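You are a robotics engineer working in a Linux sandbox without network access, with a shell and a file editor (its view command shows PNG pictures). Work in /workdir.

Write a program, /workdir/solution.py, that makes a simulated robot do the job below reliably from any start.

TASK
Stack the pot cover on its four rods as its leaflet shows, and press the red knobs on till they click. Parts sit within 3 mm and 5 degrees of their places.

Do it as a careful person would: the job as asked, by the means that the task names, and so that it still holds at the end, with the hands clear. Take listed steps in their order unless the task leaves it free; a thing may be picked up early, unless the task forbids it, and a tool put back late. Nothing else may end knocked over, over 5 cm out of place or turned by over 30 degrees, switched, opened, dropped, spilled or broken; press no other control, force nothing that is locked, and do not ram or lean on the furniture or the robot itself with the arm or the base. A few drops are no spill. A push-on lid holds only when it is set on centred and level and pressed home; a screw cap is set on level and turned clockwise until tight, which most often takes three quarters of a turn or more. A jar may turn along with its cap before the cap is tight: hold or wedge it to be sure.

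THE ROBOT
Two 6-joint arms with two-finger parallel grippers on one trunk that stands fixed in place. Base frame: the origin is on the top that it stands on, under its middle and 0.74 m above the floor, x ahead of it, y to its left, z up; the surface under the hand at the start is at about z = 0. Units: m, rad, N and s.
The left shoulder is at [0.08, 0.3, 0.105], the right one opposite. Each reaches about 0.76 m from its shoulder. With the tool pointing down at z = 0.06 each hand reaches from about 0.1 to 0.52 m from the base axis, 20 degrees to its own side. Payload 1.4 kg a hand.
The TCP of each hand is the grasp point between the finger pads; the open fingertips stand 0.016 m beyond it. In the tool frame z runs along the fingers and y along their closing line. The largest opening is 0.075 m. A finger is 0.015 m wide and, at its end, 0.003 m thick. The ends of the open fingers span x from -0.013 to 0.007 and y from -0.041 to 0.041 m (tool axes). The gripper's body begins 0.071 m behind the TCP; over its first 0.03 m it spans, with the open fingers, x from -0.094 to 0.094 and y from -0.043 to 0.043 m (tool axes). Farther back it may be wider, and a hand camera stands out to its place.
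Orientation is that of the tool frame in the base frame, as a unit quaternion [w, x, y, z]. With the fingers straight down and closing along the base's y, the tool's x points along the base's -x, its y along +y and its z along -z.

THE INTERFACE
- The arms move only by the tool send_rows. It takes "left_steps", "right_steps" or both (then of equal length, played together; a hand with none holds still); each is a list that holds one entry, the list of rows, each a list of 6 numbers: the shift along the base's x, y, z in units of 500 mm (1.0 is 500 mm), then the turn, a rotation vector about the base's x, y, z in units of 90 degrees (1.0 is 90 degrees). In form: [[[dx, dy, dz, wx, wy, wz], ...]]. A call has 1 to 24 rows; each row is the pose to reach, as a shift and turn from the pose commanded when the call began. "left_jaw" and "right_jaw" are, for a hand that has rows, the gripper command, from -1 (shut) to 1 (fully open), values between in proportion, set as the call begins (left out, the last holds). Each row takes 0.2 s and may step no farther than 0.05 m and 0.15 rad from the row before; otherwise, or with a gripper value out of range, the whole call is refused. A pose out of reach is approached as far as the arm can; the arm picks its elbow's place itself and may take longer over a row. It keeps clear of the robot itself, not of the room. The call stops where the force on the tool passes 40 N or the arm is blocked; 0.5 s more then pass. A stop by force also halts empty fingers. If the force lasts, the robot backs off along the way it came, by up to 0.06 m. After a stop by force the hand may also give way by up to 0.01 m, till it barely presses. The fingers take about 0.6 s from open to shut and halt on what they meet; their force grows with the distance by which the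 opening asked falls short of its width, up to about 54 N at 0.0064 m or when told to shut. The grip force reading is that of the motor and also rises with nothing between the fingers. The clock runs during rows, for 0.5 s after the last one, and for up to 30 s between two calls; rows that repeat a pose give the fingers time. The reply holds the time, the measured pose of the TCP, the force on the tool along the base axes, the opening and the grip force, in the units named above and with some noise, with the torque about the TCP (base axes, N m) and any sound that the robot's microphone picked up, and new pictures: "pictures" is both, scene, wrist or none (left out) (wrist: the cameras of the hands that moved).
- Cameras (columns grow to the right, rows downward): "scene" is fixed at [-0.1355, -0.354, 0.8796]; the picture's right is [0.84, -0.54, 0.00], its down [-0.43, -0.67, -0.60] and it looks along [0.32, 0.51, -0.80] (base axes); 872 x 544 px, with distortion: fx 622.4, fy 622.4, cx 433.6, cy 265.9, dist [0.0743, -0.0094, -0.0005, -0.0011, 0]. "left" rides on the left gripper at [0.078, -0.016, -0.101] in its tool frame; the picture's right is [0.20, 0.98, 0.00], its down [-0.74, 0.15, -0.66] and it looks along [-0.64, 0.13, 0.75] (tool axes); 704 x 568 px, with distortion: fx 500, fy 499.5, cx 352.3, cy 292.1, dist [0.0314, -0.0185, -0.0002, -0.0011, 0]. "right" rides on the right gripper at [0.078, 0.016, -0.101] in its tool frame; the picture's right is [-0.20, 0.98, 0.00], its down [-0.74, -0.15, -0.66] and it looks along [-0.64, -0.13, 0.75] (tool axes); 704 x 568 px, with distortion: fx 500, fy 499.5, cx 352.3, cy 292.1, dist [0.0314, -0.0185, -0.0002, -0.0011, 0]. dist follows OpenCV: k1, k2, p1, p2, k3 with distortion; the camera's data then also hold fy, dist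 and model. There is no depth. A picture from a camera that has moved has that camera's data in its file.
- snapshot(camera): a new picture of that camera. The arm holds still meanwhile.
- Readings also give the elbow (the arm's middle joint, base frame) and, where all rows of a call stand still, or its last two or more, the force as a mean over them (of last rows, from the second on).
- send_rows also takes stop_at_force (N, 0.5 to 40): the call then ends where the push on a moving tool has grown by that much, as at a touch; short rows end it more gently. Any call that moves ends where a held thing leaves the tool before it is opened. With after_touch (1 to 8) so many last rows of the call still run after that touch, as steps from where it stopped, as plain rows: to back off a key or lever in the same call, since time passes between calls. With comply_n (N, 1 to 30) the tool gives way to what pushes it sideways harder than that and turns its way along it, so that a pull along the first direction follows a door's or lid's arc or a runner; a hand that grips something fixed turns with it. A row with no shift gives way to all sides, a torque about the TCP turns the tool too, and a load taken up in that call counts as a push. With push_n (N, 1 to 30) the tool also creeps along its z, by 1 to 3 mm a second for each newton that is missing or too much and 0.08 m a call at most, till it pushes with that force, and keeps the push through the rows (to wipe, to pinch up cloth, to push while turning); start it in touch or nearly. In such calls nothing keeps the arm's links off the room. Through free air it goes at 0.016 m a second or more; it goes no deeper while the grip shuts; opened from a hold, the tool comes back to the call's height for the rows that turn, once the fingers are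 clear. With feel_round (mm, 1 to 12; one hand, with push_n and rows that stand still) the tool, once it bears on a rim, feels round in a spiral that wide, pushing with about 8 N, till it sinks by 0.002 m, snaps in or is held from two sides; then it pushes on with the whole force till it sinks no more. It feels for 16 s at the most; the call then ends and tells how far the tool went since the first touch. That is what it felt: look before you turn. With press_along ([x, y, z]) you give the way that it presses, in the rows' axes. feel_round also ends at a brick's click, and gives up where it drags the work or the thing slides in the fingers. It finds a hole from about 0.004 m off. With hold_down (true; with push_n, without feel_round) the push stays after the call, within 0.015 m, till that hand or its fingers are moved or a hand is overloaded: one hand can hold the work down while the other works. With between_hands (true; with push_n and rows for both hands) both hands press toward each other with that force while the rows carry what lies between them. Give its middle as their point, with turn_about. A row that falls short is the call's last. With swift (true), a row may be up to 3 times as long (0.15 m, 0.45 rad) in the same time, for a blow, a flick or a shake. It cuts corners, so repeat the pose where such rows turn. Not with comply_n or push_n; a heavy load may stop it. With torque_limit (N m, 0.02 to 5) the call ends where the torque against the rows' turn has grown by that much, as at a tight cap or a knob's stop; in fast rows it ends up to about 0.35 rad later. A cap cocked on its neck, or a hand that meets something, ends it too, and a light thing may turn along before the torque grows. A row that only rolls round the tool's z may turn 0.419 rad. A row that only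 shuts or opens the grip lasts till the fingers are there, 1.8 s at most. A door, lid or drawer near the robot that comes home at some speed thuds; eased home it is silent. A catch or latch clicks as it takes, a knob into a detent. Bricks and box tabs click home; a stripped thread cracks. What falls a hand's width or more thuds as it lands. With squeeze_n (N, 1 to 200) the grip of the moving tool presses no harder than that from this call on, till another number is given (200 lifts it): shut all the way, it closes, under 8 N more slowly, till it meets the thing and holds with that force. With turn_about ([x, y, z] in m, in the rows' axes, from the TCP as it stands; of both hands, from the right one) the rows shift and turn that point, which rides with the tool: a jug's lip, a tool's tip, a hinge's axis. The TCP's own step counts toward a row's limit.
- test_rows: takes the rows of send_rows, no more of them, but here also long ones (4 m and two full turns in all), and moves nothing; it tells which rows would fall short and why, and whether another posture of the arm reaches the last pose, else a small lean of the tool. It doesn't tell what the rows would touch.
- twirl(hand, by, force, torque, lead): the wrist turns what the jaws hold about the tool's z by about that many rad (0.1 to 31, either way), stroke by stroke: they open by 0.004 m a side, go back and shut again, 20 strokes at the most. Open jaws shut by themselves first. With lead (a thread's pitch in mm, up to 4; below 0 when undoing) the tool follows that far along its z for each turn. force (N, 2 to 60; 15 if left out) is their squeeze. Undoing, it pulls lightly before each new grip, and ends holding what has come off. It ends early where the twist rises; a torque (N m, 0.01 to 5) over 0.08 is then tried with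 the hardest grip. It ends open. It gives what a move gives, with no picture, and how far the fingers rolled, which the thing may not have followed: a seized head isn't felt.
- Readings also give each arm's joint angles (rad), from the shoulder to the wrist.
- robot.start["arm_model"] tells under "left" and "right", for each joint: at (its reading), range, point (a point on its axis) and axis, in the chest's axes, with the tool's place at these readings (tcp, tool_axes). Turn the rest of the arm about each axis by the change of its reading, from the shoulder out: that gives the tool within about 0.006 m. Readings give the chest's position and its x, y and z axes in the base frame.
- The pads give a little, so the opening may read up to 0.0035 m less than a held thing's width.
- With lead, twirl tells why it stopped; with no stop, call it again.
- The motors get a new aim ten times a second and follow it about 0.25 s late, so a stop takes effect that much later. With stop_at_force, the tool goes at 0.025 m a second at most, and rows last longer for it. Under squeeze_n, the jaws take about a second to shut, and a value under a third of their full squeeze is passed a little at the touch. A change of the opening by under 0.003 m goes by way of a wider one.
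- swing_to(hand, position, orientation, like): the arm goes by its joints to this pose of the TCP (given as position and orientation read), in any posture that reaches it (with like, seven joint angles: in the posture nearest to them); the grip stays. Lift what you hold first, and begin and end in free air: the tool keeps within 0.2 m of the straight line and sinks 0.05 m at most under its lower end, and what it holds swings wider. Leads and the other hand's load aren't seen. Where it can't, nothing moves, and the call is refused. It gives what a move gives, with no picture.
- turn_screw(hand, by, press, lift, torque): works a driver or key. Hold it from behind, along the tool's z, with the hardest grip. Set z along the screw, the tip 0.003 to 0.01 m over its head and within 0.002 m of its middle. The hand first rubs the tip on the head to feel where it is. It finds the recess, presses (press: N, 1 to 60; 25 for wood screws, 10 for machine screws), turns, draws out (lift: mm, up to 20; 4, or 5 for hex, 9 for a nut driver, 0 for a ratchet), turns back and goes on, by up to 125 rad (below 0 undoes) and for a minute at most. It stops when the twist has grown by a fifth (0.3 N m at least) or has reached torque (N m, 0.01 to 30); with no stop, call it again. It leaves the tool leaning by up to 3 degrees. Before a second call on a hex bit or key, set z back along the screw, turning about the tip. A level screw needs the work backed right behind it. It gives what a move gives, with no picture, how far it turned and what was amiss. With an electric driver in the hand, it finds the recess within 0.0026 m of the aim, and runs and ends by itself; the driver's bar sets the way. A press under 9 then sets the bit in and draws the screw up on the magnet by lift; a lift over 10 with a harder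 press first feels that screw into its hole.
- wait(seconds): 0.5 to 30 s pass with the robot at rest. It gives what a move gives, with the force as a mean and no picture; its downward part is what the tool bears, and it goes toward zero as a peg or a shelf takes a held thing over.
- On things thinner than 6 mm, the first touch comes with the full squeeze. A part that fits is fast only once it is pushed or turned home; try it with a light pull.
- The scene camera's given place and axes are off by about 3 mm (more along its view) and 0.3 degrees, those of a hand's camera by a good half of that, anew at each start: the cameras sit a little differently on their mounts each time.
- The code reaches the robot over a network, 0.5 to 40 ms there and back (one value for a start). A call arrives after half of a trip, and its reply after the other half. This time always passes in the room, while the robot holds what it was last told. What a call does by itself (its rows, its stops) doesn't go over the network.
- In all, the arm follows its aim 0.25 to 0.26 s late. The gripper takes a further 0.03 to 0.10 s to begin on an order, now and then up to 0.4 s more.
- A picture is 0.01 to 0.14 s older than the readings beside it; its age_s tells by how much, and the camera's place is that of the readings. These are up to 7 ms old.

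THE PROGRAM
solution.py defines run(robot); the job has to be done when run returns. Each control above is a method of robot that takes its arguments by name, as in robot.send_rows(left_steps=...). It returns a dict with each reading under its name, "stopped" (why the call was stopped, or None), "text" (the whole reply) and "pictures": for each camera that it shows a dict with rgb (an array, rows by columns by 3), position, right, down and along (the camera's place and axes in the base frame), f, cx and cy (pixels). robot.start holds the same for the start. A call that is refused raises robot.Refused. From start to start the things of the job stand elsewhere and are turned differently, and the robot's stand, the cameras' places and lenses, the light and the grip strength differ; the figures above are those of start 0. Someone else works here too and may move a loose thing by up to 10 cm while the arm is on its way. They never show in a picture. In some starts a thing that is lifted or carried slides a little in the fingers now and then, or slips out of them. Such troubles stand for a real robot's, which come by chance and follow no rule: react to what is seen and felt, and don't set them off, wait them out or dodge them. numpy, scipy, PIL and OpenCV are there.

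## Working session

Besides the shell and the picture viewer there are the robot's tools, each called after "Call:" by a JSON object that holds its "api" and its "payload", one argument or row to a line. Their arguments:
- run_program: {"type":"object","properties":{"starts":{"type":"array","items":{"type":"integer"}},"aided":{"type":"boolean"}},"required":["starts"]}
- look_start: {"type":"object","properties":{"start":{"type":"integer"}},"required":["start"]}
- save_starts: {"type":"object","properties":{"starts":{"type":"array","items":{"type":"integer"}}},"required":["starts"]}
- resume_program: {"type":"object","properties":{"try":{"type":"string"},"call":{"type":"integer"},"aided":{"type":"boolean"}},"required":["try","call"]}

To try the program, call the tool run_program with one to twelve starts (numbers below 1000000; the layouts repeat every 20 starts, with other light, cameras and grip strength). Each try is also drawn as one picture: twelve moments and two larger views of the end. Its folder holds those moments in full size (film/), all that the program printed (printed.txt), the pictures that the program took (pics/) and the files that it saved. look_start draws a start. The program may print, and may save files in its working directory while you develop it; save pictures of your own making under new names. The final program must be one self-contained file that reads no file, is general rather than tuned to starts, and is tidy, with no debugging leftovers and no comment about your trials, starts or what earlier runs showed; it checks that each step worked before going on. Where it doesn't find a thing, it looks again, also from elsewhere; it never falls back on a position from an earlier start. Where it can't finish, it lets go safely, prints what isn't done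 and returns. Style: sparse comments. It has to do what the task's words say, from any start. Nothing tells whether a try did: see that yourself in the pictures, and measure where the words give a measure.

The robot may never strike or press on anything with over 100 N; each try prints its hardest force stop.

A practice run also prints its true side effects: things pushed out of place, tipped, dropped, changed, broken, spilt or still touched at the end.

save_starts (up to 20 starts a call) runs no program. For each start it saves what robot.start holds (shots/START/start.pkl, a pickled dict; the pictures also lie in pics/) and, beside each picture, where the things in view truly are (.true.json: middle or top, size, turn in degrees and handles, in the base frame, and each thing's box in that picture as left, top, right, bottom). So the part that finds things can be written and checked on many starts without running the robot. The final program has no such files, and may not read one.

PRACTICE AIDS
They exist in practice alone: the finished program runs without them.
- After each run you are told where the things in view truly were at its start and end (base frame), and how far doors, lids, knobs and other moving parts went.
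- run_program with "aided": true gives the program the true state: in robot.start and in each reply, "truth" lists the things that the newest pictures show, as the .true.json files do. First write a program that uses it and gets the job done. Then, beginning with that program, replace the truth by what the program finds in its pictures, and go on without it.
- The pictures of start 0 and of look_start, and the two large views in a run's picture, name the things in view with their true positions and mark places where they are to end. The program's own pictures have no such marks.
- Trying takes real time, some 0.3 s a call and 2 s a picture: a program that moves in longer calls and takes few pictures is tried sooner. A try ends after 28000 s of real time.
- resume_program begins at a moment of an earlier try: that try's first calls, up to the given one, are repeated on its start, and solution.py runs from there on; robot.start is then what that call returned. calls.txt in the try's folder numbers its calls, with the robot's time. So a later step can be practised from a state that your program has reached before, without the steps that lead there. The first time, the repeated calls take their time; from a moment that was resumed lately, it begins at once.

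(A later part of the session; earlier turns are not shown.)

```bash
cd /workdir && cat src/80_task.py src/75_survey.py
```

```text
# ---------------------------------------------------------------- the job

MAX_STEPS = 80
MAX_STEPS_PER_PART = 20
MAX_SECONDS = 1800
TOUCH = 12
PRESS = 32
SEATED = 0.003
PROBES = 0.0028 * np.array([[0, 0], [1, 0], [-1, 0], [0, 0], [0, 1], [0, -1]])


class Job:
    def __init__(self, robot):
        self.world = World()
        self.arms = left, right = [Arm(robot, name, self.world) for name in ('left', 'right')]
        left.other, right.other = right, left
        self.survey = Survey(robot, self.world, self.arms)
        self.busy = None
        self.unsure = None

    def choose(self, kind):
        """The next move, for a part that the same arm has just seen from close by."""
        world, seats = self.world, self.world.free_seats(kind)
        parts, fresh = self.survey.known(kind), None
        for _ in range(6):
            move = (plan_rescue(world, self.arms, kind, self.busy)
                    or plan_move(world, self.arms, parts, seats, self.busy))
            if move is None and fresh:
                parts = self.survey.known(kind)
                move = (plan_move(world, self.arms, parts, seats, self.busy)
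                        or plan_clearing(world, self.arms, parts + seats))
                if move is None:
                    break
            trace('plan', move and (move.arm.name, brief(move.part), 'seat' if move.seat else 'relay', 'lean', round(np.arctan2(move.in_hand[2, 0], move.in_hand[0, 0] * -1) / DEG), mm(move.in_hand[:3, 3]), round(float(move.cost), 1), mm(move.goal[:3, 3])))  # DBG
            if move is None:
                part = min(parts, key=lambda p: p.sharpness)
                arm, posture = self.arms[int(part.pose[1, 3] < 0)], None
            elif (move.arm, move.part) == fresh:
                return move
            else:
                arm, part = move.arm, move.part
                posture = arm.calibration.solve(raised(move.tool, APPROACH))[0]
            self.survey.inspect(arm, part, posture)
            self.busy, fresh = arm, (arm, part)
            parts = [part] if part.kind == kind else self.survey.known(kind)
        raise Trouble(f'no way was found to bring a {seats[0].name} to its place')

    def pick(self, move):
        arm, part = move.arm, move.part
        arm.go(raised(move.tool, APPROACH), move.opening)
        cov = np.diag([0.002] * 3 + [0.02] * 3) ** 2
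        fit = refit(arm.look(), part, lengthwise(part, part.pose), cov, self.world.screens([part]))
        trace('  pre-grasp', fit.match, fit.share, mm(gap(part.pose, fit.pose)))  # DBG
        part.failures.append((arm.name, move.tool))
        tool, in_sight = move.tool, fit.share > 0.3
        if in_sight:
            if fit.match < 0.42 or apart(fit.pose, part.pose) > 0.012:
                raise Trouble(f'the {part.name} is no longer where it was seen')
            tool = shift(fit.pose[:3, 3] - part.pose[:3, 3]) @ tool
        arm.way_out = way_to_lift(self.world, part, tool)
        arm.settle(raised(tool, 0.032), 0.0015)
        if not arm.ease([tool], TOUCH):
            raise Trouble(f'the fingers met something on their way to the {part.name}')
        trace('  at grasp', mm(gap(arm.pose, tool)))  # DBG
        arm.grip(0)
        trace('  gripped', arm.opening, mm(gap(arm.pose, tool)), arm.force)  # DBG
        if abs(arm.opening - 2 * part.half[1]) > 0.005:
            arm.grip(move.opening)
            raise Trouble(f'the grip missed the {part.name}')
        self.world.loose.remove(part)
        arm.hold(part, shift((inv(arm.pose) @ tool)[:3, 3] * [1, 0, 1]) @ move.in_hand)
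        arm.withdraw()
        part.failures.clear()

    def check_load(self, arm):
        """Looks at the held part and lifts it off if it has slid so far that a rod would catch it."""
        arm.look()
        part = Part(arm.held.kind, shift(-HOVER * Z) @ arm.pose @ arm.in_hand)
        if self.world.on_a_rod(part):
            arm.glide(*way_to_lift(self.world, part, arm.pose)[1:], step=0.01)

    def plan_held(self, arm, kind):
        """A move for the part as it now lies in the hand."""
        part, seats = arm.held, self.world.free_seats(kind)
        hold = Move(0, arm, part, arm.in_hand)
        upright = abs(arm.in_hand[2, 2]) > 0.5
        firm = arm.in_hand[2, 3] < (0.014 if part.is_knob else 0.026)
        if part.kind == kind and upright and firm and not part.failures:
            spins = GRIPS[part.is_knob].spins
            goals = np.concatenate([seat.pose @ spins for seat in seats])
            cost = threading_cost(arm, seats[0], goals, inv(arm.in_hand), 0.5)[0]
            if np.isfinite(cost.min()):
                return dataclasses.replace(hold, goal=goals[cost.argmin()], seat=seats[cost.argmin() // len(spins)])
        seatings = {a: seat_options(a, seats) for a in self.arms if part.kind == kind}
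        move = relay(self.world, [hold], seatings, upright) or relay(self.world, [hold], seatings, not upright)
        if move is None:
            raise Trouble(f'no place was found to lay the {part.name} down')
        return move

    def way_to_seat(self, move):
        """Tool poses from the seat up to the stand-off, for the part as it now lies in the hand."""
        grip = inv(move.arm.in_hand)
        cost, tilt = threading_cost(move.arm, move.seat, move.goal[None], grip, 0)
        if not np.isfinite(cost[0]):
            raise Trouble(f'the {move.part.name} has shifted too far in the fingers')
        return [pose @ grip for pose in way_off_rods(move.goal, move.seat.half[2], tilt[0])]

    def line_up(self, move):
        """Holds the part just over the rod tips, until a look confirms its place."""
        arm = move.arm
        for _ in range(3):
            arm.glide(self.way_to_seat(move)[-2])
            arm.look()
            way = self.way_to_seat(move)
            if apart(arm.pose, way[-2]) < 0.005:
                break
        arm.settle(way[-2], 0.0006)
        arm.way_out = way
        return way

    def thread(self, move):
        """Brings the part over the rods and a little way down them. If it lands on their tips, it tries beside."""
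        arm, seat, goal = move.arm, move.seat, move.goal
        arm.go_near(self.way_to_seat(move)[-1])
        self.unsure, arm.clicked = seat, False
        view = arm.look()
        ahead = unit(gap(view.pose, arm.pose)[:3] * [1, 1, 0])
        for attempt, offset in enumerate(PROBES @ [ahead, np.cross(Z, ahead)]):
            move.goal = shift(offset) @ goal
            if not offset.any() and (attempt or view.floor_match < SIGHTED):
                self.survey.sight_floor(arm)
            arm.go(self.way_to_seat(move)[-1])
            arm.look()
            way = self.line_up(move)
            arm.ease([way[2]], TOUCH, 1 if seat.is_knob else 2)
            reached = arm.pose @ arm.in_hand
            if reached[2, 3] - seat.half[2] < ROD_TOP - 0.005:
                if attempt:
                    move.goal = shift(gap(goal, reached)[:3] * [1, 1, 0]) @ goal
                return
            arm.withdraw()
            self.check_load(arm)
        move.part.failures.append((arm.name, arm.pose))
        raise Trouble(f'the {move.part.name} does not go over the rod tips')

    def bring_home(self, move):
        """Takes a threaded slat down to its seat, or presses a knob until it clicks. True if that was felt."""
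        arm = move.arm
        for depth in (0.005, 0.010, 0.016, 0.024):
            home = move.goal @ inv(arm.in_hand)
            if move.seat.is_knob:
                if not arm.clicked:
                    arm.ease([shift(-depth * Z) @ home], PRESS, 1)
                if arm.clicked:
                    arm.settle(home, 0.002)
                    return True
            elif arm.ease([home], TOUCH + 3):
                return True
            arm.look()
            home = move.goal @ inv(arm.in_hand)
            arm.settle(shift((arm.pose[2, 3] - home[2, 3] + 0.002) * Z) @ home, 0.001)
        return False

    def seat(self, move, regripped=False):
        """Brings a threaded part home, lets go and looks at it. A slat that is stopped twice is taken off again."""
        arm, seat = move.arm, move.seat
        felt = self.bring_home(move)
        if regripped and not seat.is_knob and apart(arm.pose @ arm.in_hand, seat.pose) > 0.012:
            move.part.failures.append((arm.name, arm.pose))
            self.survey.upset = True
            raise Trouble(f'something keeps the {seat.name} from its seat')
        arm.release(RELEASE)
        arm.withdraw()
        pose = self.survey.on_rods(arm.look(), seat)
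        if not felt or pose is None or apart(pose, seat.pose) > SEATED:
            raise Trouble(f'the {seat.name} does not seem to be home')
        self.world.stacked.append(seat)
        self.unsure = None

    def regrip(self, seat, pose):
        """Takes hold of a part that sits on its rods short of home."""
        options = [(cost, arm, grip, goal) for arm in self.arms
                   for cost, goal, _, grip in zip(*seat_options(arm, [seat]), GRIPS[seat.is_knob].poses)]
        cost, arm, grip, goal = min(options, key=lambda option: option[0])
        move = Move(cost, arm, Part(seat.kind, pose), inv(grip), goal=goal, seat=seat)
        self.busy, arm.in_hand, arm.clicked = arm, move.in_hand, False
        way = self.way_to_seat(move)
        tool = shift((pose[2, 3] - goal[2, 3]) * Z) @ way[0]
        arm.go(shift(max(tool[2, 3] + 0.032 - way[-1][2, 3], 0) * Z) @ way[-1], RELEASE)
        arm.way_out = way
        if not arm.ease([tool], TOUCH):
            raise Trouble(f'the fingers met something on their way to the {seat.name}')
        arm.grip(0)
        arm.hold(move.part, move.in_hand)
        arm.look()
        return move

    def lay_down(self, move):
        arm, part = move.arm, move.part
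        part.failures.append((arm.name, move.goal @ inv(arm.in_hand)))
        arm.go(raised(move.goal @ inv(arm.in_hand), APPROACH))
        self.survey.take_in(arm.look())
        tool = move.goal @ inv(arm.in_hand)
        if clearance(carry(move.goal[None], part.skin), 0, self.world.parts()) < -0.001 or not np.isfinite(
                access_cost(arm, way_up(tool[None]), 0.033, spare=0)):
            raise Trouble(f'the place for the {part.name} does not suit any more')
        arm.way_out = way_up(tool)
        arm.glide(raised(tool, 0.028))
        arm.ease([shift(-0.001 * Z) @ tool], TOUCH)
        if arm.pose[2, 3] - tool[2, 3] > 0.008:
            raise Trouble(f'the {part.name} met something on its way down')
        arm.release(RELEASE - 0.004 * (abs(tool[2, 1]) > 0.5))
        part.pose, part.sharpness, part.failures = move.goal, 0.4, []
        if part.tilt() < 0.7:
            part.pose = rested(self.world, levelled(part), part.skin)
        self.world.loose.append(part)
        arm.withdraw()

    def resolve(self):
        """Finds out where a part is that left the hand over its rods, and brings it home if it is on them."""
        arm, seat = self.busy, self.unsure
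        for _ in range(2):
            view = self.survey.close_view(arm, seat, arm.q)
            pose = self.survey.on_rods(view, seat)
            if pose is not None:
                break
            self.survey.take_in(view)
            self.survey.tried.append(view.pose)
        else:
            self.unsure = None
            return
        self.world.loose = [part for part in self.world.loose if apart(part.pose, pose) > 0.02]
        if apart(pose, seat.pose) < SEATED and (arm.clicked or not seat.is_knob):
            self.world.stacked.append(seat)
            self.unsure = None
        else:
            self.seat(self.regrip(seat, pose), regripped=True)

    def step(self, kind):
        holder = next((arm for arm in self.arms if arm.held), None)
        if holder is not None:
            self.check_load(holder)
            move = self.plan_held(holder, kind)
        elif self.unsure is not None:
            self.resolve()
            return
        else:
            self.survey.find(kind)
            move = self.choose(kind)
            self.pick(move)
        self.unsure = None
        if move.seat is None:
            self.lay_down(move)
        else:
            self.thread(move)
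            self.seat(move)

    def attempt(self, action, *arguments):
        try:
            action(*arguments)
        except Trouble as trouble:
            print(f'Trouble: {trouble}.')
            trace('TROUBLE', trouble)  # DBG
            for arm in self.arms:
                arm.recover()
                if arm.lost is not None:
                    self.survey.suspect(arm.lost)
                    self.survey.upset, arm.lost = True, None
            return False
        return True

    def work(self):
        world = self.world
        if not any(self.attempt(self.survey.find_cover) for _ in range(3)):
            return
        for arm in self.arms:
            any(self.attempt(self.survey.calibrate, arm) for _ in range(3))
        self.attempt(self.survey.take_stock)
        counts = []
        for _ in range(MAX_STEPS):
            kind = next(filter(world.free_seats, LAYERS), None)
            counts.append(len(world.stacked))
            stuck = counts.count(counts[-1]) > MAX_STEPS_PER_PART or self.survey.floor_moved
            if kind is None or stuck or self.arms[0].time > MAX_SECONDS:
                break
            self.attempt(self.step, kind)

    def finish(self):
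        for arm in self.arms:
            if arm.held is not None:
                arm.held.failures.append((arm.name, arm.pose))
                any(self.attempt(self.step, arm.held.kind) or arm.held is None for _ in range(3))
            any(self.attempt(arm.park) for _ in range(2))


def run(robot):
    job = Job(robot)
    job.work()
    job.finish()
    if job.world.floor is None:
        print('Not done: the floor of the cover was not found.')
        return
    left_out = [seat.name for kind in LAYERS for seat in job.world.free_seats(kind)]
    print('Not done: still to be put on: ' + ', '.join(left_out) + '.' if left_out else 'The pot cover is stacked.')
# ---------------------------------------------------------------- keeping track of the parts

SCENE_DOUBT = np.diag([0.0016] * 3 + [0.002] * 3) ** 2


class Survey:
    """Keeps the loose parts up to date and knows where a missing one may still lie."""

    def __init__(self, robot, world, arms):
        self.robot, self.world, self.arms = robot, world, arms
        self.scene_pose = None
        self.floor_moved = self.upset = False
        self.refuted = []
        self.tried = []
        self.grid = Plan(0.03, (0.03, -0.69), (0.58, 0.7)).xy
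        self.spots = np.insert(self.grid.reshape(-1, 2), 2, 0.03, 1)
        self.unseen = {}
        self.overseen = np.zeros(len(self.spots))
        self.random = np.random.default_rng(0)

    def scene(self):
        picture = self.robot.snapshot(camera='scene')['pictures']['scene']
        return View(picture, self.scene_pose, SCENE_DOUBT, [solid for arm in self.arms for solid in arm.solids()])

    def find_cover(self):
        """Finds the floor in the scene, or else from a hand, and takes a first look at the parts."""
        world, views = self.world, [self.scene()]
        found = [find_floor(views[0])]
        for arm, heading in itertools.product(self.arms, (-0.6, 0.0)):
            if max(evidence for evidence, _ in found) < 15:
                arm.travel(np.array([arm.side * heading, -0.6, 1.3, 1.4, 0, 0]), OPEN)
                views.append(self.scene())
                found += [find_floor(views[-1]), find_floor(arm.picture())]
        evidence, floor = max(found, key=lambda f: f[0])
        trace('floor', floor[:3, 3], [round(e) for e, _ in found])  # DBG
        if evidence <= 0:
            raise Trouble('the floor of the cover was not found')
        world.floor = floor
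        for arm in self.arms:
            arm.choose_rest()
            arm.park()
        views.append(self.scene())
        world.floor = max([(evidence, floor), find_floor(views[-1])], key=lambda f: f[0])[1]
        for view in views:
            if locate_camera(view, floor, 10 * view.cov):
                self.scene_pose = view.pose
        self.unseen = {kind: world.likely(self.spots[:, :2]) for kind in LAYERS}
        for view in views:
            balance(view, world)
            self.take_in(view, fixed=True)

    def calibrate(self, arm):
        """Looks at the floor from postures that differ as much as possible."""
        visited = []
        while len(arm.calibration.sights) < 4 and len(visited) < 9:
            q, _ = arm.viewpoints(self.world.floor[:3, 3] + 0.05 * Z, (0.26, 0.36))
            q = q[(arm.chain.pose(q)[:, 2, 3] > 0.14) & (np.abs(q[:, 5]) < 1.7)]
            novelty = [np.linalg.norm((q - v) * [2, 2, 2, 1.5, 1.5, 0.7], axis=1) for v in visited]
            k = arm.first_clear(q, 0.2 * arm.effort(q) - np.min(novelty or [0], 0))
            if k is None:
                break
            visited.append(q[k])
            arm.travel(q[k], OPEN)
            self.take_in(arm.look())

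    def known(self, kind):
        return [part for part in self.world.loose if part.kind == kind]

    def missing(self, kind):
        """How many parts of a kind should be lying about."""
        return len(self.world.free_seats(kind)) - sum(arm.held.kind == kind for arm in self.arms if arm.held)

    def lacks(self, kind):
        return len(self.known(kind)) < self.missing(kind)

    def suspect(self, part, radius=0.12):
        self.unseen[part.kind] += np.exp(-0.5 * np.sum((self.spots[:, :2] - part.pose[:2, 3]) ** 2, 1) / radius ** 2)

    def forget(self, part):
        trace('  forget', brief(part))  # DBG
        self.world.loose.remove(part)
        self.suspect(part, 0.12 if part.certain else 0.06)

    def take_in(self, view, fixed=False):
        """Updates the loose parts by a view from a hand or the fixed camera, and gives those that it showed."""
        world, shown, added = self.world, [], []
        for found in find_parts(view, world, filter(self.missing, LAYERS)):
            same = [part for part in self.known(found.kind) if part not in shown
                    and part.box().distance(found.pose[:3, 3]) < 0.008 / min(part.sharpness, found.sharpness, 1)]
            part = min(same, key=lambda p: apart(p.pose, found.pose), default=None)
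            trace('    found', brief(found), 'new' if part is None else mm(found.pose[:3, 3] - part.pose[:3, 3]))  # DBG
            if part is None:
                refuted = sum(p.kind == found.kind and apart(p.pose, found.pose) < 0.01 for p in self.refuted)
                if refuted > found.certain + (found.sharpness > 1):
                    continue
                part = found
                world.loose.append(part)
                added.append(part)
            elif found.sharpness > 0.7 * part.sharpness:
                part.pose, part.match, part.sharpness = found.pose, found.match, found.sharpness
            part.certain |= found.certain
            shown.append(part)
        for part in list(world.loose):
            share, colour = part.colour_share(view, world.screens([part]))
            if part not in shown and share > 0.7 and colour < 0.15:
                self.forget(part)
        for kind in LAYERS:
            def trust(part):
                moved = [apart(part.pose, new.pose) for new in added if new.kind == kind and part not in shown]
                return part.certain, min(moved + [0.13]), part.match + 0.1 * min(part.sharpness, 2)

            for part in sorted(self.known(kind), key=trust, reverse=True)[self.missing(kind):]:
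                self.forget(part)
        for hint in view.glimpses:
            if self.lacks(hint.kind) and all(box.distance(hint.pose[:3, 3]) > 0.03 for box in world.parts()):
                self.suspect(hint, 0.04)
        coverage = self.coverage(view)
        if fixed:
            self.overseen, coverage = 4 * coverage, 0
        for kind in LAYERS:
            self.unseen[kind] *= 1 - coverage
            if kind != 'white' and self.lacks(kind):
                self.unseen[kind] += 0.3 * self.unexplained(view, kind)
        return [part for part in shown if part in world.loose]

    def coverage(self, view):
        """For each spot, the chance that the view reveals a part there."""
        pixels = view.focal[0] / np.linalg.norm(self.spots - view.eye, axis=1) / 1000
        covered = view.shows(self.spots, self.world.screens(), 0.012) & view.frames(self.spots, 35 * pixels[:, None])
        around = ndimage.gaussian_filter(1.0 * covered.reshape(self.grid.shape[:2]), 1).ravel()
        return covered * np.minimum(0.38 * pixels ** 2, 0.85) * np.minimum(1.2 * around, 1)

    def unexplained(self, view, kind):
        """The spots that show a kind's colour though nothing known is there."""
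        uv = view.project(self.spots)
        bare = view.frames(self.spots) & ~hidden_by(self.world.screens(), view.eye, view.at_height(uv, 0), 0.01)
        return bare & self.world.open_to_parts(self.spots[:, :2]) & (likeness(sample(view.colours, uv), kind) > 0.9)

    def overview(self):
        for arm in self.arms:
            arm.park()
        view = self.scene()
        balance(view, self.world)
        keep_view(view, self.world, 'scene')  # DBG
        self.take_in(view, fixed=True)

    def view_cost(self, arm, cameras, target):
        """Counts against camera poses with something in the way, and those near one already tried."""
        robot = arm.other.at_rest() + arm.at_rest()[:1]
        screens = self.world.screens(self.world.loose) + [box.corners() for box in robot]
        tried = sum(np.exp(-(apart(cameras, camera) / 0.08) ** 2) for camera in self.tried)
        return 3 * hidden_by(screens, target, cameras[:, :3, 3], 0.008) + tried

    def search(self):
        """Looks from where a hand sees most of the places at which a missing part may lie."""
        chance = sum(self.unseen[kind] for kind in filter(self.lacks, LAYERS)) * np.maximum(1 - self.overseen, 0.2)
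        odds, options = np.sqrt(chance) + 1e-9, []
        for target, arm in itertools.product(self.random.choice(self.spots, 14, p=odds / odds.sum()), self.arms):
            q, cameras = arm.viewpoints(target, (0.28, 0.35, 0.42), (self.random.uniform(-0.3, 0.3), -0.3, 1))
            cost = self.view_cost(arm, cameras, target) + 2 * cameras[:, 2, 2]
            for k in {arm.first_clear(q, cost + 3 * self.random.random(len(q))) for _ in range(4)} - {None}:
                gain = chance @ self.coverage(arm.preview(q[k], cameras[k]))
                options.append((gain / (6 + arm.effort(q[k])), arm, q[k]))
        if options:
            _, arm, q = max(options, key=lambda option: option[0])
            trace('search', arm.name, round(_ * (6 + arm.effort(q)), 1), 'of', round(chance.sum(), 1))  # DBG
            arm.travel(q, OPEN)
            self.take_in(arm.look())

    def take_stock(self):
        for _ in range(4):
            if any(map(self.lacks, LAYERS)):
                self.search()

    def find(self, kind):
        if self.upset:
            self.upset = False
            self.overview()
            self.take_stock()
        for look in [self.overview] + [self.search] * 4:
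            if not self.known(kind):
                look()
        if not self.known(kind):
            self.refuted.clear()
            raise Trouble(f'no {Part(kind, None).name} was found')

    def close_view(self, arm, part, posture=None):
        """Looks between the fingers if the arm can, else from farther off and past their tips."""
        target = part.pose[:3, 3]
        near = (0.19, 0.24, 0.29) if part.is_knob else (0.24, 0.29)
        between, past = [(0, -0.15, 1)], [(x, -0.3, 1) for x in (-0.3, 0, 0.3)]
        for distances, bearings in ((near, between), (near + (0.35, 0.42), past)):
            q, cameras = map(np.concatenate, zip(*(arm.viewpoints(target, distances, b) for b in bearings)))
            cost = 0.3 * arm.effort(q) if posture is None else np.linalg.norm(q - posture, axis=1)
            cost += self.view_cost(arm, cameras, target) + 4 * apart(cameras, part.pose)
            k = arm.first_clear(q, cost - 1.5 * arm.framing(cameras, part), 0.018)
            if k is not None:
                arm.travel(q[k], OPEN)
                return arm.look()
        if posture is None:
            raise Trouble(f'the {part.name} cannot be seen from close by')
        return self.close_view(arm.other, part)

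    def inspect(self, arm, part, posture):
        """Measures a loose part from close by, in about the given posture."""
        part.sharpness = min(part.sharpness, 0.5)
        view = self.close_view(arm, part, posture)
        if part not in self.take_in(view):
            self.refuted.append(part)
            self.tried.append(view.pose)
            if part in self.world.loose:
                self.forget(part)
            raise Trouble(f'the {part.name} is not where it was seen')

    def sight_floor(self, arm):
        """Improves an arm's calibration near its posture, and makes sure that the floor is still in its place."""
        q, _ = arm.viewpoints(self.world.floor[:3, 3] + 0.06 * Z, (0.22, 0.28), (0.25 * arm.side, -0.3, 1))
        cost = np.linalg.norm(q - arm.q, axis=1)
        for _ in range(3):
            k = arm.first_clear(q, cost)
            if k is None:
                return
            arm.travel(q[k])
            if not arm.look().floor_match < SIGHTED:
                return
            cost += 3 * (np.linalg.norm(q - q[k], axis=1) < 0.6)
        self.floor_moved = True
        raise Trouble('the floor of the cover has left its place')

    def on_rods(self, view, seat):
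        """The pose of the part that the view shows on the rods over a seat, or None."""
        solids = self.world.screens(self.world.loose)
        cov = np.diag([0.001, 0.001, 0.003, 0.03, 0.03, 0.01]) ** 2
        heights = np.arange(0, ROD_TOP + seat.half[2] - seat.pose[2, 3], 0.007)
        fit = refit(view, seat, shift(heights[:, None] * Z) @ seat.pose, cov, solids)
        colour = Part(seat.kind, fit.pose).colour_share(view, solids)[1]
        aside = np.linalg.norm(gap(seat.pose, fit.pose)[:2])
        trace('  on rods', fit.match, fit.share, colour, mm(gap(seat.pose, fit.pose)))  # DBG
        return fit.pose if fit.match > 0.42 and colour > 0.5 and aside < 0.004 else None
```

```bash
cd /workdir && cat src/70_plan.py src/50_world.py
```

```text
# ---------------------------------------------------------------- choosing grips

APPROACH = 0.045
HOVER = 0.005
STAND_OFF = 0.018
OPENINGS = (0.054, 0.039)
RELEASE = 0.040


class Grips:
    """The ways to hold a kind of part: tool poses in the part's frame, and their costs."""

    def __init__(self, is_knob):
        if is_knob:
            leans = np.arange(-120, 121, 10) * DEG
            self.lean, rise = np.array(list(itertools.product(leans, (0, 0.003, 0.0115)))).T
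            pinch, pad = -0.004 * Z, np.array([-0.002, 0, 0.0095]) + rise[:, None] * Z
            self.cost = 1.5 * np.minimum((self.lean - 10 * DEG) ** 2, 1) + (rise / 0.005) ** 2
            self.seats = (np.abs(self.lean - 10 * DEG) < 45 * DEG) & (rise < 0.005)
            self.spins = about(Z, np.arange(0, 360, 15) * DEG)
        else:
            leans = np.array([-20, -10, 0, 8, 14, 19, 24, 31, 40]) * DEG
            offsets = (0, -0.015, 0.015, -0.04, 0.04)
            self.lean, offset, rise = np.array(list(itertools.product(leans, offsets, (0, 0.009)))).T
            pinch, pad = np.c_[offset, 0 * offset, rise], np.array([-0.004, 0, 0.005])
            self.cost = 2 * (self.lean - 19 * DEG) ** 2 + 40 * np.abs(offset) + 35 * rise
            self.seats = np.abs(offset) < 0.02
            self.spins = about(Z, [0, np.pi])
        self.poses = shift(pinch) @ about(Y, -self.lean) @ DOWN @ shift(-pad)


GRIPS = {is_knob: Grips(is_knob) for is_knob in (False, True)}


@dataclasses.dataclass
class Move:
    """Take the part with the tool at a pose, where it lies in the hand so, and bring it to the goal."""
    cost: float
    arm: Arm
    part: Part
    in_hand: np.ndarray
    tool: np.ndarray = None
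    opening: float = None
    goal: np.ndarray = None
    seat: Part = None


def raised(tool, height):
    """The tool moved up in the plane of its fingers."""
    y = tool[..., :3, 1]
    return shift(height * unit(Z - y * y[..., 2:])) @ tool


def way_up(tool):
    return [raised(tool, height) for height in (0, 0.012, 0.028, APPROACH)]


def way_to_lift(world, part, tool):
    """As way_up, but straight up past the rods' tips if the part has fallen over one."""
    if not world.on_a_rod(part):
        return way_up(tool)
    height = ROD_TOP + HOVER - part.box().corners()[:, 2].min()
    return [shift(share * height * Z) @ tool for share in (0, 0.25, 0.6, 1)]


def way_off_rods(goal, half_height, tilt):
    """Poses of a part from its seat to the stand-off over the rods. It may tilt as it leaves their tips."""
    tips = ROD_TOP + half_height - goal[..., 2:3, 3]
    foot = shift(-half_height * Z)
    low = [shift(share * np.maximum(tips - 0.02, 0) * Z) @ goal for share in (0, 0.3, 1)]
    return low + [shift((tips + height) * Z) @ goal @ foot @ about(X, share * tilt) @ inv(foot)
                  for height, share in ((HOVER, 0.65), (STAND_OFF, 1))]


def reach_cost(arm, stages, passes=1, spare=1):
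    """Cost of the postures at the first and last tool poses; infinite out of reach."""
    cost = 0
    for tools in (stages[0], stages[-1]):
        q, slack = arm.calibration.solve(tools, passes)
        usable = (slack > 0.01 + 0.04 * spare) & (tools[..., 2, 2] < -0.35)
        cost = cost + np.where(usable, 2.5 * np.maximum(0.25 - slack, 0) + 0.3 * q[..., 4] ** 2
                               + 0.3 * np.maximum(q[..., 1] - 0.3, 0), np.inf)
    return cost


def access_cost(arm, stages, opening, without=(), spare=1):
    """As reach_cost, but also infinite where the arm would touch something at one of the stages."""
    cost = reach_cost(arm, stages, spare=spare)
    for k, tools in enumerate(stages):
        live = np.isfinite(cost)
        if live.any():
            q, slack = arm.calibration.solve(tools[live])
            room = arm.room(q, opening, without=without, cap=0.013)
            tight = 25 * (0.013 - room) if k else 150 * (np.maximum(0.004 - room, 0) + arm.crowding(tools[live]))
            cost[live] += np.where((room > 0.004 * spare - 0.003) & (slack > 0.02 * spare), tight, np.inf)
    return cost


def grip_frames(part, as_ball):
    """Frames in which to apply the grips, the part's pose in each once it is squeezed, and their costs."""
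    spins = GRIPS[part.is_knob].spins
    frame, holes_up = face_up(part)
    if as_ball:
        leans = about(X, np.linspace(-0.48, 0.48, 9))
        frames = (shift(frame[:3, 3] + 0.002 * Z) @ spins[:, None] @ leans).reshape(-1, 4, 4)
        return frames, inv(frames) @ frame, 3 * np.abs(frames[:, 2, 1])
    if part.is_knob:
        frames = frame @ about(Z, np.arctan2(frame[2, 1], frame[2, 0])) @ spins
        cost = 3 * np.abs(frames[:, 2, 1])
    else:
        roll = np.arctan2(frame[2, 1], frame[2, 2])
        rolls = np.array([0, -0.5, -1]) * roll if abs(roll) > 0.1 else np.array([0, -0.2, 0.2])
        frames = ((frame @ about(X, rolls))[:, None] @ spins).reshape(-1, 4, 4)
        cost = 4 * np.abs(rolls).repeat(2)
    return frames, about(X, np.full(len(frames), 0 if holes_up else np.pi / 2)), cost


def pick_options(arm, part, as_ball=False):
    """For each grip, the best move that takes the part by it, with no goal yet. A knob may be taken as a ball."""
    grips = GRIPS[part.is_knob].poses
    frames, squeezed, extra = grip_frames(part, as_ball)
    tools, openings = frames[:, None] @ grips, (0.039, 0.033) if as_ball else OPENINGS
    stages = way_to_lift(arm.world, part, tools)
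    cost = np.array([access_cost(arm, stages, opening, [part]) + extra[:, None] + 0.4 * k
                     for k, opening in enumerate(openings)])
    for name, tool in part.failures:
        if name == arm.name:
            cost += 3 * np.exp(-np.sum(gap(tool, tools)[..., 3:] ** 2, -1) / 0.3)
    wide, which = np.divmod(cost.reshape(-1, len(grips)).argmin(0), len(frames))
    return [Move(cost[w, f, g], arm, part, inv(grips[g]) @ squeezed[f], tools[f, g], openings[w])
            for g, (w, f) in enumerate(zip(wide, which))]


def threading_cost(arm, seat, goals, grips, spare=1):
    """The least cost of bringing a part down on the rods by these grips, and its tilt at their tips."""
    tilts = np.array([0] if seat.is_knob else [0, -0.08, 0.08, -0.16, 0.16])
    cost = np.array([access_cost(arm, [pose @ grips for pose in way_off_rods(goals, seat.half[2], tilt)],
                                 RELEASE, spare=spare) + 3 * abs(tilt) for tilt in tilts])
    return cost.min(0), tilts[cost.argmin(0)]


def seat_options(arm, seats):
    """For each grip: the least cost of bringing a part to a seat, with the goal and the seat."""
    grips = GRIPS[seats[0].is_knob]
    goals = np.concatenate([seat.pose @ grips.spins for seat in seats])
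    cost = np.full((len(goals), len(grips.poses)), np.inf)
    cost[:, grips.seats] = threading_cost(arm, seats[0], goals[:, None], grips.poses[grips.seats])[0]
    if not seats[0].is_knob:
        hole = carry(inv(grips.poses @ arm.calibration.mount()), [[-ROD_SPAN, 0, SLAT_HALF[2]]])[:, 0]
        cost += 0.5 * (hole[:, 1] < -0.55 * hole[:, 2])  # The camera should see the near hole.
    best = cost.argmin(0)
    return 1.5 * (cost.min(0) + grips.cost), goals[best], [seats[k // len(grips.spins)] for k in best]


def free_spots(world, part, spare):
    """Level poses for the part that have room round them."""
    xy = np.array(list(itertools.product(np.arange(0.13, 0.5, 0.03), np.arange(-0.54, 0.55, 0.03))))
    xy = xy[world.board().distance(np.c_[xy, 0 * xy[:, 0]]) < 0.12]
    spots = shift(np.c_[xy, world.ground(xy) + part.half[2]])
    spots = (spots[:, None] @ about(Z, np.arange(0, 180, 180 if part.is_knob else 15) * DEG)).reshape(-1, 4, 4)
    axis = np.linspace(-1, 1, 9)[:, None] * (part.half[0] - part.half[1]) * X
    rim = Box(np.eye(4), [0.02 + spare] * 3 if part.is_knob else [0.045, 0.014 + spare, 0]).corners()
    level = np.ptp(world.ground(carry(spots, rim)), axis=1) == 0
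    level &= world.ground(carry(spots, 1.4 * axis)).max(1) < spots[:, 2, 3] - 0.01
    stack = Box(world.floor, [FLOOR_HALF + 0.02 * part.is_knob] * 3)
    boxes = world.MAST + [world.leaflet(), stack] + world.parts([part])
    room = np.min([box.distance(carry(spots, axis)).min(1) for box in boxes], 0)
    return spots[level & (room > 0.04 + spare)]


def resting_ways(part, righting, held):
    """Poses, from a spot, in which the hand may let go of the part, and their costs.

    To be righted, a slat is rolled past its tipping point, and a knob is stood up as far as the hand can tilt.
    As a last resort, a part that is already held may be let go just over the table, or aslant.
    """
    if not righting:
        angles, cost = np.zeros(1), np.zeros(1)
    elif part.is_knob:
        angles = np.array([0, -10, 10, -20, 20, -30, 30]) * DEG
        cost = 8 * angles ** 2
    else:
        angles, cost = np.outer([1, -1], [28, 34, 90, 146, 152]).ravel() * DEG, np.tile([0, 0.6, 12, 0.6, 0], 2)
    spins = about(Z, np.arange(0, 360, 30 if part.is_knob else 180) * DEG)
    resorts = [(0, 0.004), (0, 0.012), (-0.3, 0.004), (0.3, 0.004), (-0.6, 0.004), (0.6, 0.004)] if held else []
    pitch, drop = np.array([(0, 0)] + resorts).T[..., None]
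    ways = about(Y, pitch) @ (spins[:, None] @ about(Y if part.is_knob else X, angles)).reshape(-1, 4, 4)
    lift = drop - carry(ways, part.skin)[..., 2].min(-1) - part.half[2]
    cost = np.tile(cost, len(spins)) + 15 * (drop > 0) + 500 * drop + 50 * np.abs(pitch)
    return (shift(lift[..., None] * Z) @ ways).reshape(-1, 4, 4), cost.ravel()


def best_relay(world, holds, spots, righting, next_grips):
    """The best of the holds, with a goal at one of the spots. next_grips has each arm's costs of the next grip."""
    part = holds[0].part
    grips = GRIPS[part.is_knob]
    onward = []
    for arm, cost in next_grips.items():
        for g in np.argsort(cost)[:3]:
            if np.isfinite(cost[g]):
                tools = spots[:, None] @ grips.spins @ grips.poses[g]
                onward.append((arm, tools, reach_cost(arm, way_up(tools), 0).min(1) + cost[g]))
    detour = 12 + 10 * apart(spots, world.floor) * (1 if next_grips else -0.3)
    value = np.minimum.reduce([detour] + [cost for _, _, cost in onward])
    ways, way_cost = resting_ways(part, righting, part is holds[0].arm.held)
    best = None
    for hold in holds:
        arm, grip = hold.arm, inv(hold.in_hand)
        hand = carry(spots[0] @ ways @ grip, hand_solids(0.03, arm.side).reshape(-1, 3))
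        above_table = hand[..., 2].min(1) > spots[0, 2, 3] - part.half[2]
        goals = spots[:, None] @ ways[above_table]
        if not goals.size:
            continue
        failed = sum(np.exp(-(apart(spots, tool) / 0.05) ** 2) for _, tool in part.failures)
        fixed = hold.cost + way_cost[above_table] + (value + apart(spots, part.pose) + 3 * failed)[:, None]
        bound = fixed + reach_cost(arm, way_up(goals @ grip), 0)
        order = np.argsort(bound, axis=None)[:min(np.isfinite(bound).sum(), 1500)]
        for batch in np.array_split(order, len(order) // 60 + 1):
            index = np.unravel_index(batch, bound.shape)
            if not len(batch) or (best and bound[index][0] > best.cost - 0.3):
                break
            total = fixed[index] + access_cost(arm, way_up(goals[index] @ grip), 0.033, [part])
            for k in np.argsort(total)[:4]:
                if total[k] < (best.cost if best else np.inf):
                    s = index[0][k]
                    if not any(np.isfinite(access_cost(a, way_up(t[s]), OPENINGS[0], [part])).any()
                               for a, t, _ in onward):
                        total[k] += detour[s] - value[s]
                    if not best or total[k] < best.cost:
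                        best = dataclasses.replace(hold, cost=total[k], goal=goals[index][k])
    return best


def relay(world, holds, seatings, upright):
    """The best of the holds, with a goal on the table from which the part can be taken on toward a seat."""
    part, arm = holds[0].part, holds[0].arm
    spots = free_spots(world, part, 0.0 if upright else 0.015)
    spots = spots[apart(spots, part.pose) > (0.04 if upright else -1)]
    if not len(spots):
        return None
    move = best_relay(world, holds, spots, not upright, {a: cost for a, (cost, _, _) in seatings.items()})
    if move is None and part.is_knob and not upright:
        # The knob is laid down again where it can be gripped from its dome's side, and so be stood up.
        lying = (spots[::2, None] @ about(Z, np.arange(0, 360, 30) * DEG) @ about(Y, np.pi / 2)).reshape(-1, 4, 4)
        cost = np.where(np.abs(GRIPS[True].lean + 50 * DEG) < 0.01, GRIPS[True].cost, np.inf)
        move = best_relay(world, holds, lying, False, {arm: cost, arm.other: cost})
    return move


def plan_relay(world, picks, seatings):
    """As relay, from each arm's options to pick a part: the best grip for each lean."""
    part = picks[0][0].part
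    grips = GRIPS[part.is_knob]
    upright = part.tilt() < 0.6
    holds = []
    for options in picks:
        cost = np.array([move.cost for move in options]) + 0.6 * grips.cost
        chosen = [g for lean in np.unique(grips.lean)
                  for g in np.argsort(np.where(grips.lean == lean, cost, np.inf))[:2]]
        chosen = sorted({g for g in chosen if np.isfinite(cost[g])}, key=lambda g: cost[g])
        holds += [dataclasses.replace(options[g], cost=cost[g]) for g in chosen[:8 if upright else 30]]
    return relay(world, sorted(holds, key=lambda move: move.cost), seatings, upright) if holds else None


def plan_move(world, arms, parts, seats, busy):
    """The best next move for one of the parts: to a seat if possible, else to a better place."""
    seatings = {arm: seat_options(arm, seats) for arm in arms}
    if not any(np.isfinite(cost).any() for cost, _, _ in seatings.values()):
        return None
    picks = {part: [pick_options(arm, part) for arm in arms] for part in parts}
    for move in (move for part in parts for options in picks[part] for move in options):
        move.cost += 0.7 * (move.arm is not busy) - move.part.match
    moves = [dataclasses.replace(move, cost=move.cost + cost, goal=goal, seat=seat)
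             for part in parts if part.tilt() < 0.6 for arm, options in zip(arms, picks[part])
             for move, cost, goal, seat in zip(options, *seatings[arm]) if np.isfinite(move.cost + cost)]
    if moves:
        return min(moves, key=lambda move: move.cost)
    relays = (plan_relay(world, picks[part], seatings)
              for part in sorted(parts, key=lambda p: len(p.failures) - p.match))
    awkward = (plan_relay(world, [pick_options(arm, part, as_ball=True) for arm in arms], seatings)
               for part in parts if part.is_knob)
    return next(filter(None, itertools.chain(relays, awkward)), None)


def gets_shut_in(world, arms, part, kind):
    """Whether a part would be out of reach once the layers from this kind up to its own are stacked."""
    below = LAYERS[LAYERS.index(kind):LAYERS.index(part.kind)]
    if not below or len(part.failures) > 1 or world.cover()[0].distance(part.pose[:3, 3]) > 0.058:
        return False
    stacked = world.stacked
    world.stacked = stacked + [seat for layer in below for seat in world.free_seats(layer)]
    later = min(move.cost + cost for arm in arms
                for move, cost in zip(pick_options(arm, part), GRIPS[part.is_knob].cost))
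    world.stacked = stacked
    return later > 4


def plan_rescue(world, arms, kind, busy):
    """A move for a part that cannot wait: it lies in the way of the stack, or the stack would shut it in."""
    for part in sorted(world.loose, key=lambda part: -part.pose[2, 3]):
        if world.over_cover(part) or gets_shut_in(world, arms, part, kind):
            seats = world.free_seats(part.kind)
            if part.kind == kind:
                move = plan_move(world, arms, [part], seats, busy)
            else:
                picks = [pick_options(arm, part) for arm in arms]
                move = plan_relay(world, picks, {arm: seat_options(arm, seats) for arm in arms})
            trace('rescue', brief(part), move and move.cost)  # DBG
            if move:
                return move
    return None


def plan_clearing(world, arms, wanted):
    """A move that takes away a loose part which lies close to one of the wanted parts or seats."""
    def distance(part):
        return min(other.box().distance(carry(part.pose, part.skin)).min() for other in wanted if other is not part)

    relays = (plan_relay(world, [pick_options(arm, part) for arm in arms], {})
              for part in sorted(world.loose, key=distance) if distance(part) < 0.03)
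    return next(filter(None, relays), None)
# ---------------------------------------------------------------- the robot's shape and the room

def slab(x0, y0, z0, x1, y1, z1):
    """Corners of the solid between a rectangle at z0 and another at z1."""
    return np.array([[(x0, x1)[k][i], (y0, y1)[k][j], (z0, z1)[k]]
                     for i, j, k in itertools.product((0, 1), repeat=3)], float)


# Sections through a finger: z, x from, x to, thickness.
FINGER = ((0.016, -0.004, 0.004, 0.003), (0.005, -0.0125, 0.005, 0.005), (-0.02, -0.032, 0.005, 0.0095),
          (-0.044, -0.060, 0.006, 0.018), (-0.057, -0.094, 0.006, 0.026), (-0.071, -0.094, 0.006, 0.026))


def hand_solids(opening, side):
    """The fingers, the body, the camera's stalk and the camera, in the tool frame."""
    w, y = opening / 2, -0.016 * side
    finger = [slab(a[1:3], (w, w + a[3]), a[0], b[1:3], (w, w + b[3]), b[0]) for a, b in zip(FINGER, FINGER[1:])]
    rest = [Box.spanning([-0.088, -0.044, -0.095], [0.0, 0.044, -0.065]),
            Box.spanning([-0.02, y / 2 - 0.012, -0.125], [0.075, y / 2 + 0.012, -0.106]),
            Box.spanning([0.068, y - 0.016, -0.126], [0.103, y + 0.016, -0.092])]
    return np.array([part * [1, s, 1] for part in finger for s in (1, -1)] + [box.corners() for box in rest])


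def skin(solids, spacing):
    """Points over the faces of the solids."""
    points = []
    for a, b, c, d in np.asarray(solids)[:, FACES].reshape(-1, 4, 3):
        u, v = (np.linspace(0, 1, int(max(np.linalg.norm(e), np.linalg.norm(f)) / spacing) + 2)
                for e, f in ((b - a, c - d), (d - a, c - b)))
        u, v = u[:, None, None], v[None, :, None]
        points.append(((a + u * (b - a)) * (1 - v) + (d + u * (c - d)) * v).reshape(-1, 3))
    return np.unique(np.vstack(points).round(5), axis=0)


@functools.cache
def hand_skin(opening, side):
    return skin(hand_solids(opening, side), 0.013)


def beam(a, b, radius):
    along = unit(b - a)
    across = unit(np.cross(along, Z) + 1e-6 * Y)
    pose = shift((a + b) / 2)
    pose[:3, :3] = np.c_[along, across, np.cross(along, across)]
    return Box(pose, [np.linalg.norm(b - a) / 2 + radius, radius, radius])


def distance_to_segment(points, a, b):
    d = (b - a)[..., None, :]
    offset = points - a[..., None, :]
    t = np.clip(np.sum(offset * d, -1) / np.sum(d * d, -1), 0, 1)
    return np.linalg.norm(offset - t[..., None] * d, axis=-1)


def clearance(points, radii, boxes, cap=0.04):
    """For each set of points, the least distance to the table top and the boxes."""
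    points = points.astype(np.float32)
    room = np.minimum((points[..., 2] - radii).min(-1), cap)
    low, high = points.min(1) - np.max(radii), points.max(1) + np.max(radii)
    for box in boxes:
        corners = box.corners()
        near = np.maximum(corners.min(0) - high, low - corners.max(0)).max(1) < room
        if near.any():
            room[near] = np.minimum(room[near], (box.distance(points[near]) - radii).min(-1))
    return room


class World:
    """What is known of the room: the fixtures, the loose parts and the parts in place."""

    MAST = [Box.spanning([-0.3, -0.055, 0], [0.055, 0.055, 0.12]),
            Box.spanning([-0.3, -0.04, 0], [0.03, 0.04, 1.0])]

    def __init__(self):
        self.floor = None
        self.loose = []
        self.stacked = []

    def board(self):
        return Box.spanning([*BOARD_MIDDLE - BOARD_HALF, -0.1], [*BOARD_MIDDLE + BOARD_HALF, BOARD_TOP], self.floor)

    def leaflet(self):
        foot = self.floor @ shift([BOARD_MIDDLE[0] + BOARD_HALF[0] + 0.004, 0, 0]) @ about(Y, 25 * DEG)
        return Box.spanning([0, -0.29, -0.02], [0.1, 0.29, 0.30], foot)

    def walls(self):
        return [Box.spanning([-1, TABLE_HALF, 0], [1, 1, 1], self.floor),
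                Box.spanning([TABLE_END, -1, 0], [1, 1, 1], self.floor)]

    def cover(self):
        return [Box(self.floor @ box.pose, box.half) for box in [FLOOR_BOX] + ROD_BOXES]

    def parts(self, without=()):
        return [part.box() for part in self.loose + self.stacked if part not in without]

    def obstacles(self, without=()):
        if self.floor is None:
            return self.MAST
        return self.MAST + self.walls() + [self.board(), self.leaflet()] + self.cover() + self.parts(without)

    def screens(self, without=()):
        return [box.corners() for box in self.cover() + self.parts(without) + self.MAST[:1] + [self.leaflet()]]

    def ground(self, points):
        local = (points[..., :2] - self.floor[:2, 3]) @ self.floor[:2, :2]
        return np.maximum(BOARD_TOP * (np.abs(local - BOARD_MIDDLE) < BOARD_HALF).all(-1),
                          FLOOR_TOP * (np.abs(local) < FLOOR_HALF).all(-1))

    def over_cover(self, part):
        points = carry(inv(self.floor) @ part.pose, part.skin)
        return ((np.abs(points[:, :2]).max(1) < FLOOR_HALF) & (points[:, 2] > FLOOR_TOP)).any()

    def on_a_rod(self, part):
        rods = np.array([[*corner * ROD_SPAN, z] for corner in CORNERS for z in np.linspace(FLOOR_TOP, ROD_TOP, 20)])
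        return part.box().distance(carry(self.floor, rods)).min() < -0.004

    def open_to_parts(self, xy):
        """False off the table and behind the leaflet's foot, where its drawings would pass for parts."""
        local = (xy - self.floor[:2, 3]) @ self.floor[:2, :2]
        behind = local[..., 0] > BOARD_MIDDLE[0] + BOARD_HALF[0] + 0.015
        return ~behind & (xy[..., 0] > -0.05) & (np.abs(local[..., 1]) < TABLE_HALF)

    def likely(self, xy):
        """From 0 to 1, how likely places are to have a part: those on and round the board are."""
        off_board = self.board().distance(np.concatenate([xy, 0 * xy[..., :1]], -1))
        return np.exp(-np.maximum(off_board - 0.08, 0) / 0.04) * self.open_to_parts(xy)

    def free_seats(self, kind):
        """Where parts of a kind are still to go. The floor's grooves run along its y."""
        layer = LAYERS.index(kind)
        bottom = FLOOR_TOP + 2 * layer * SLAT_HALF[2]
        if kind == 'red':
            poses = [shift([*corner * ROD_SPAN, bottom + KNOB_HALF]) for corner in CORNERS]
        else:
            poses = [about(Z, (layer + 1) * np.pi / 2) @ shift([0, side * ROD_SPAN, bottom + SLAT_HALF[2]])
                     for side in (-1, 1)]
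        return [Part(kind, pose) for pose in self.floor @ np.array(poses)
                if all(apart(pose, part.pose) > 0.01 for part in self.stacked)]
```

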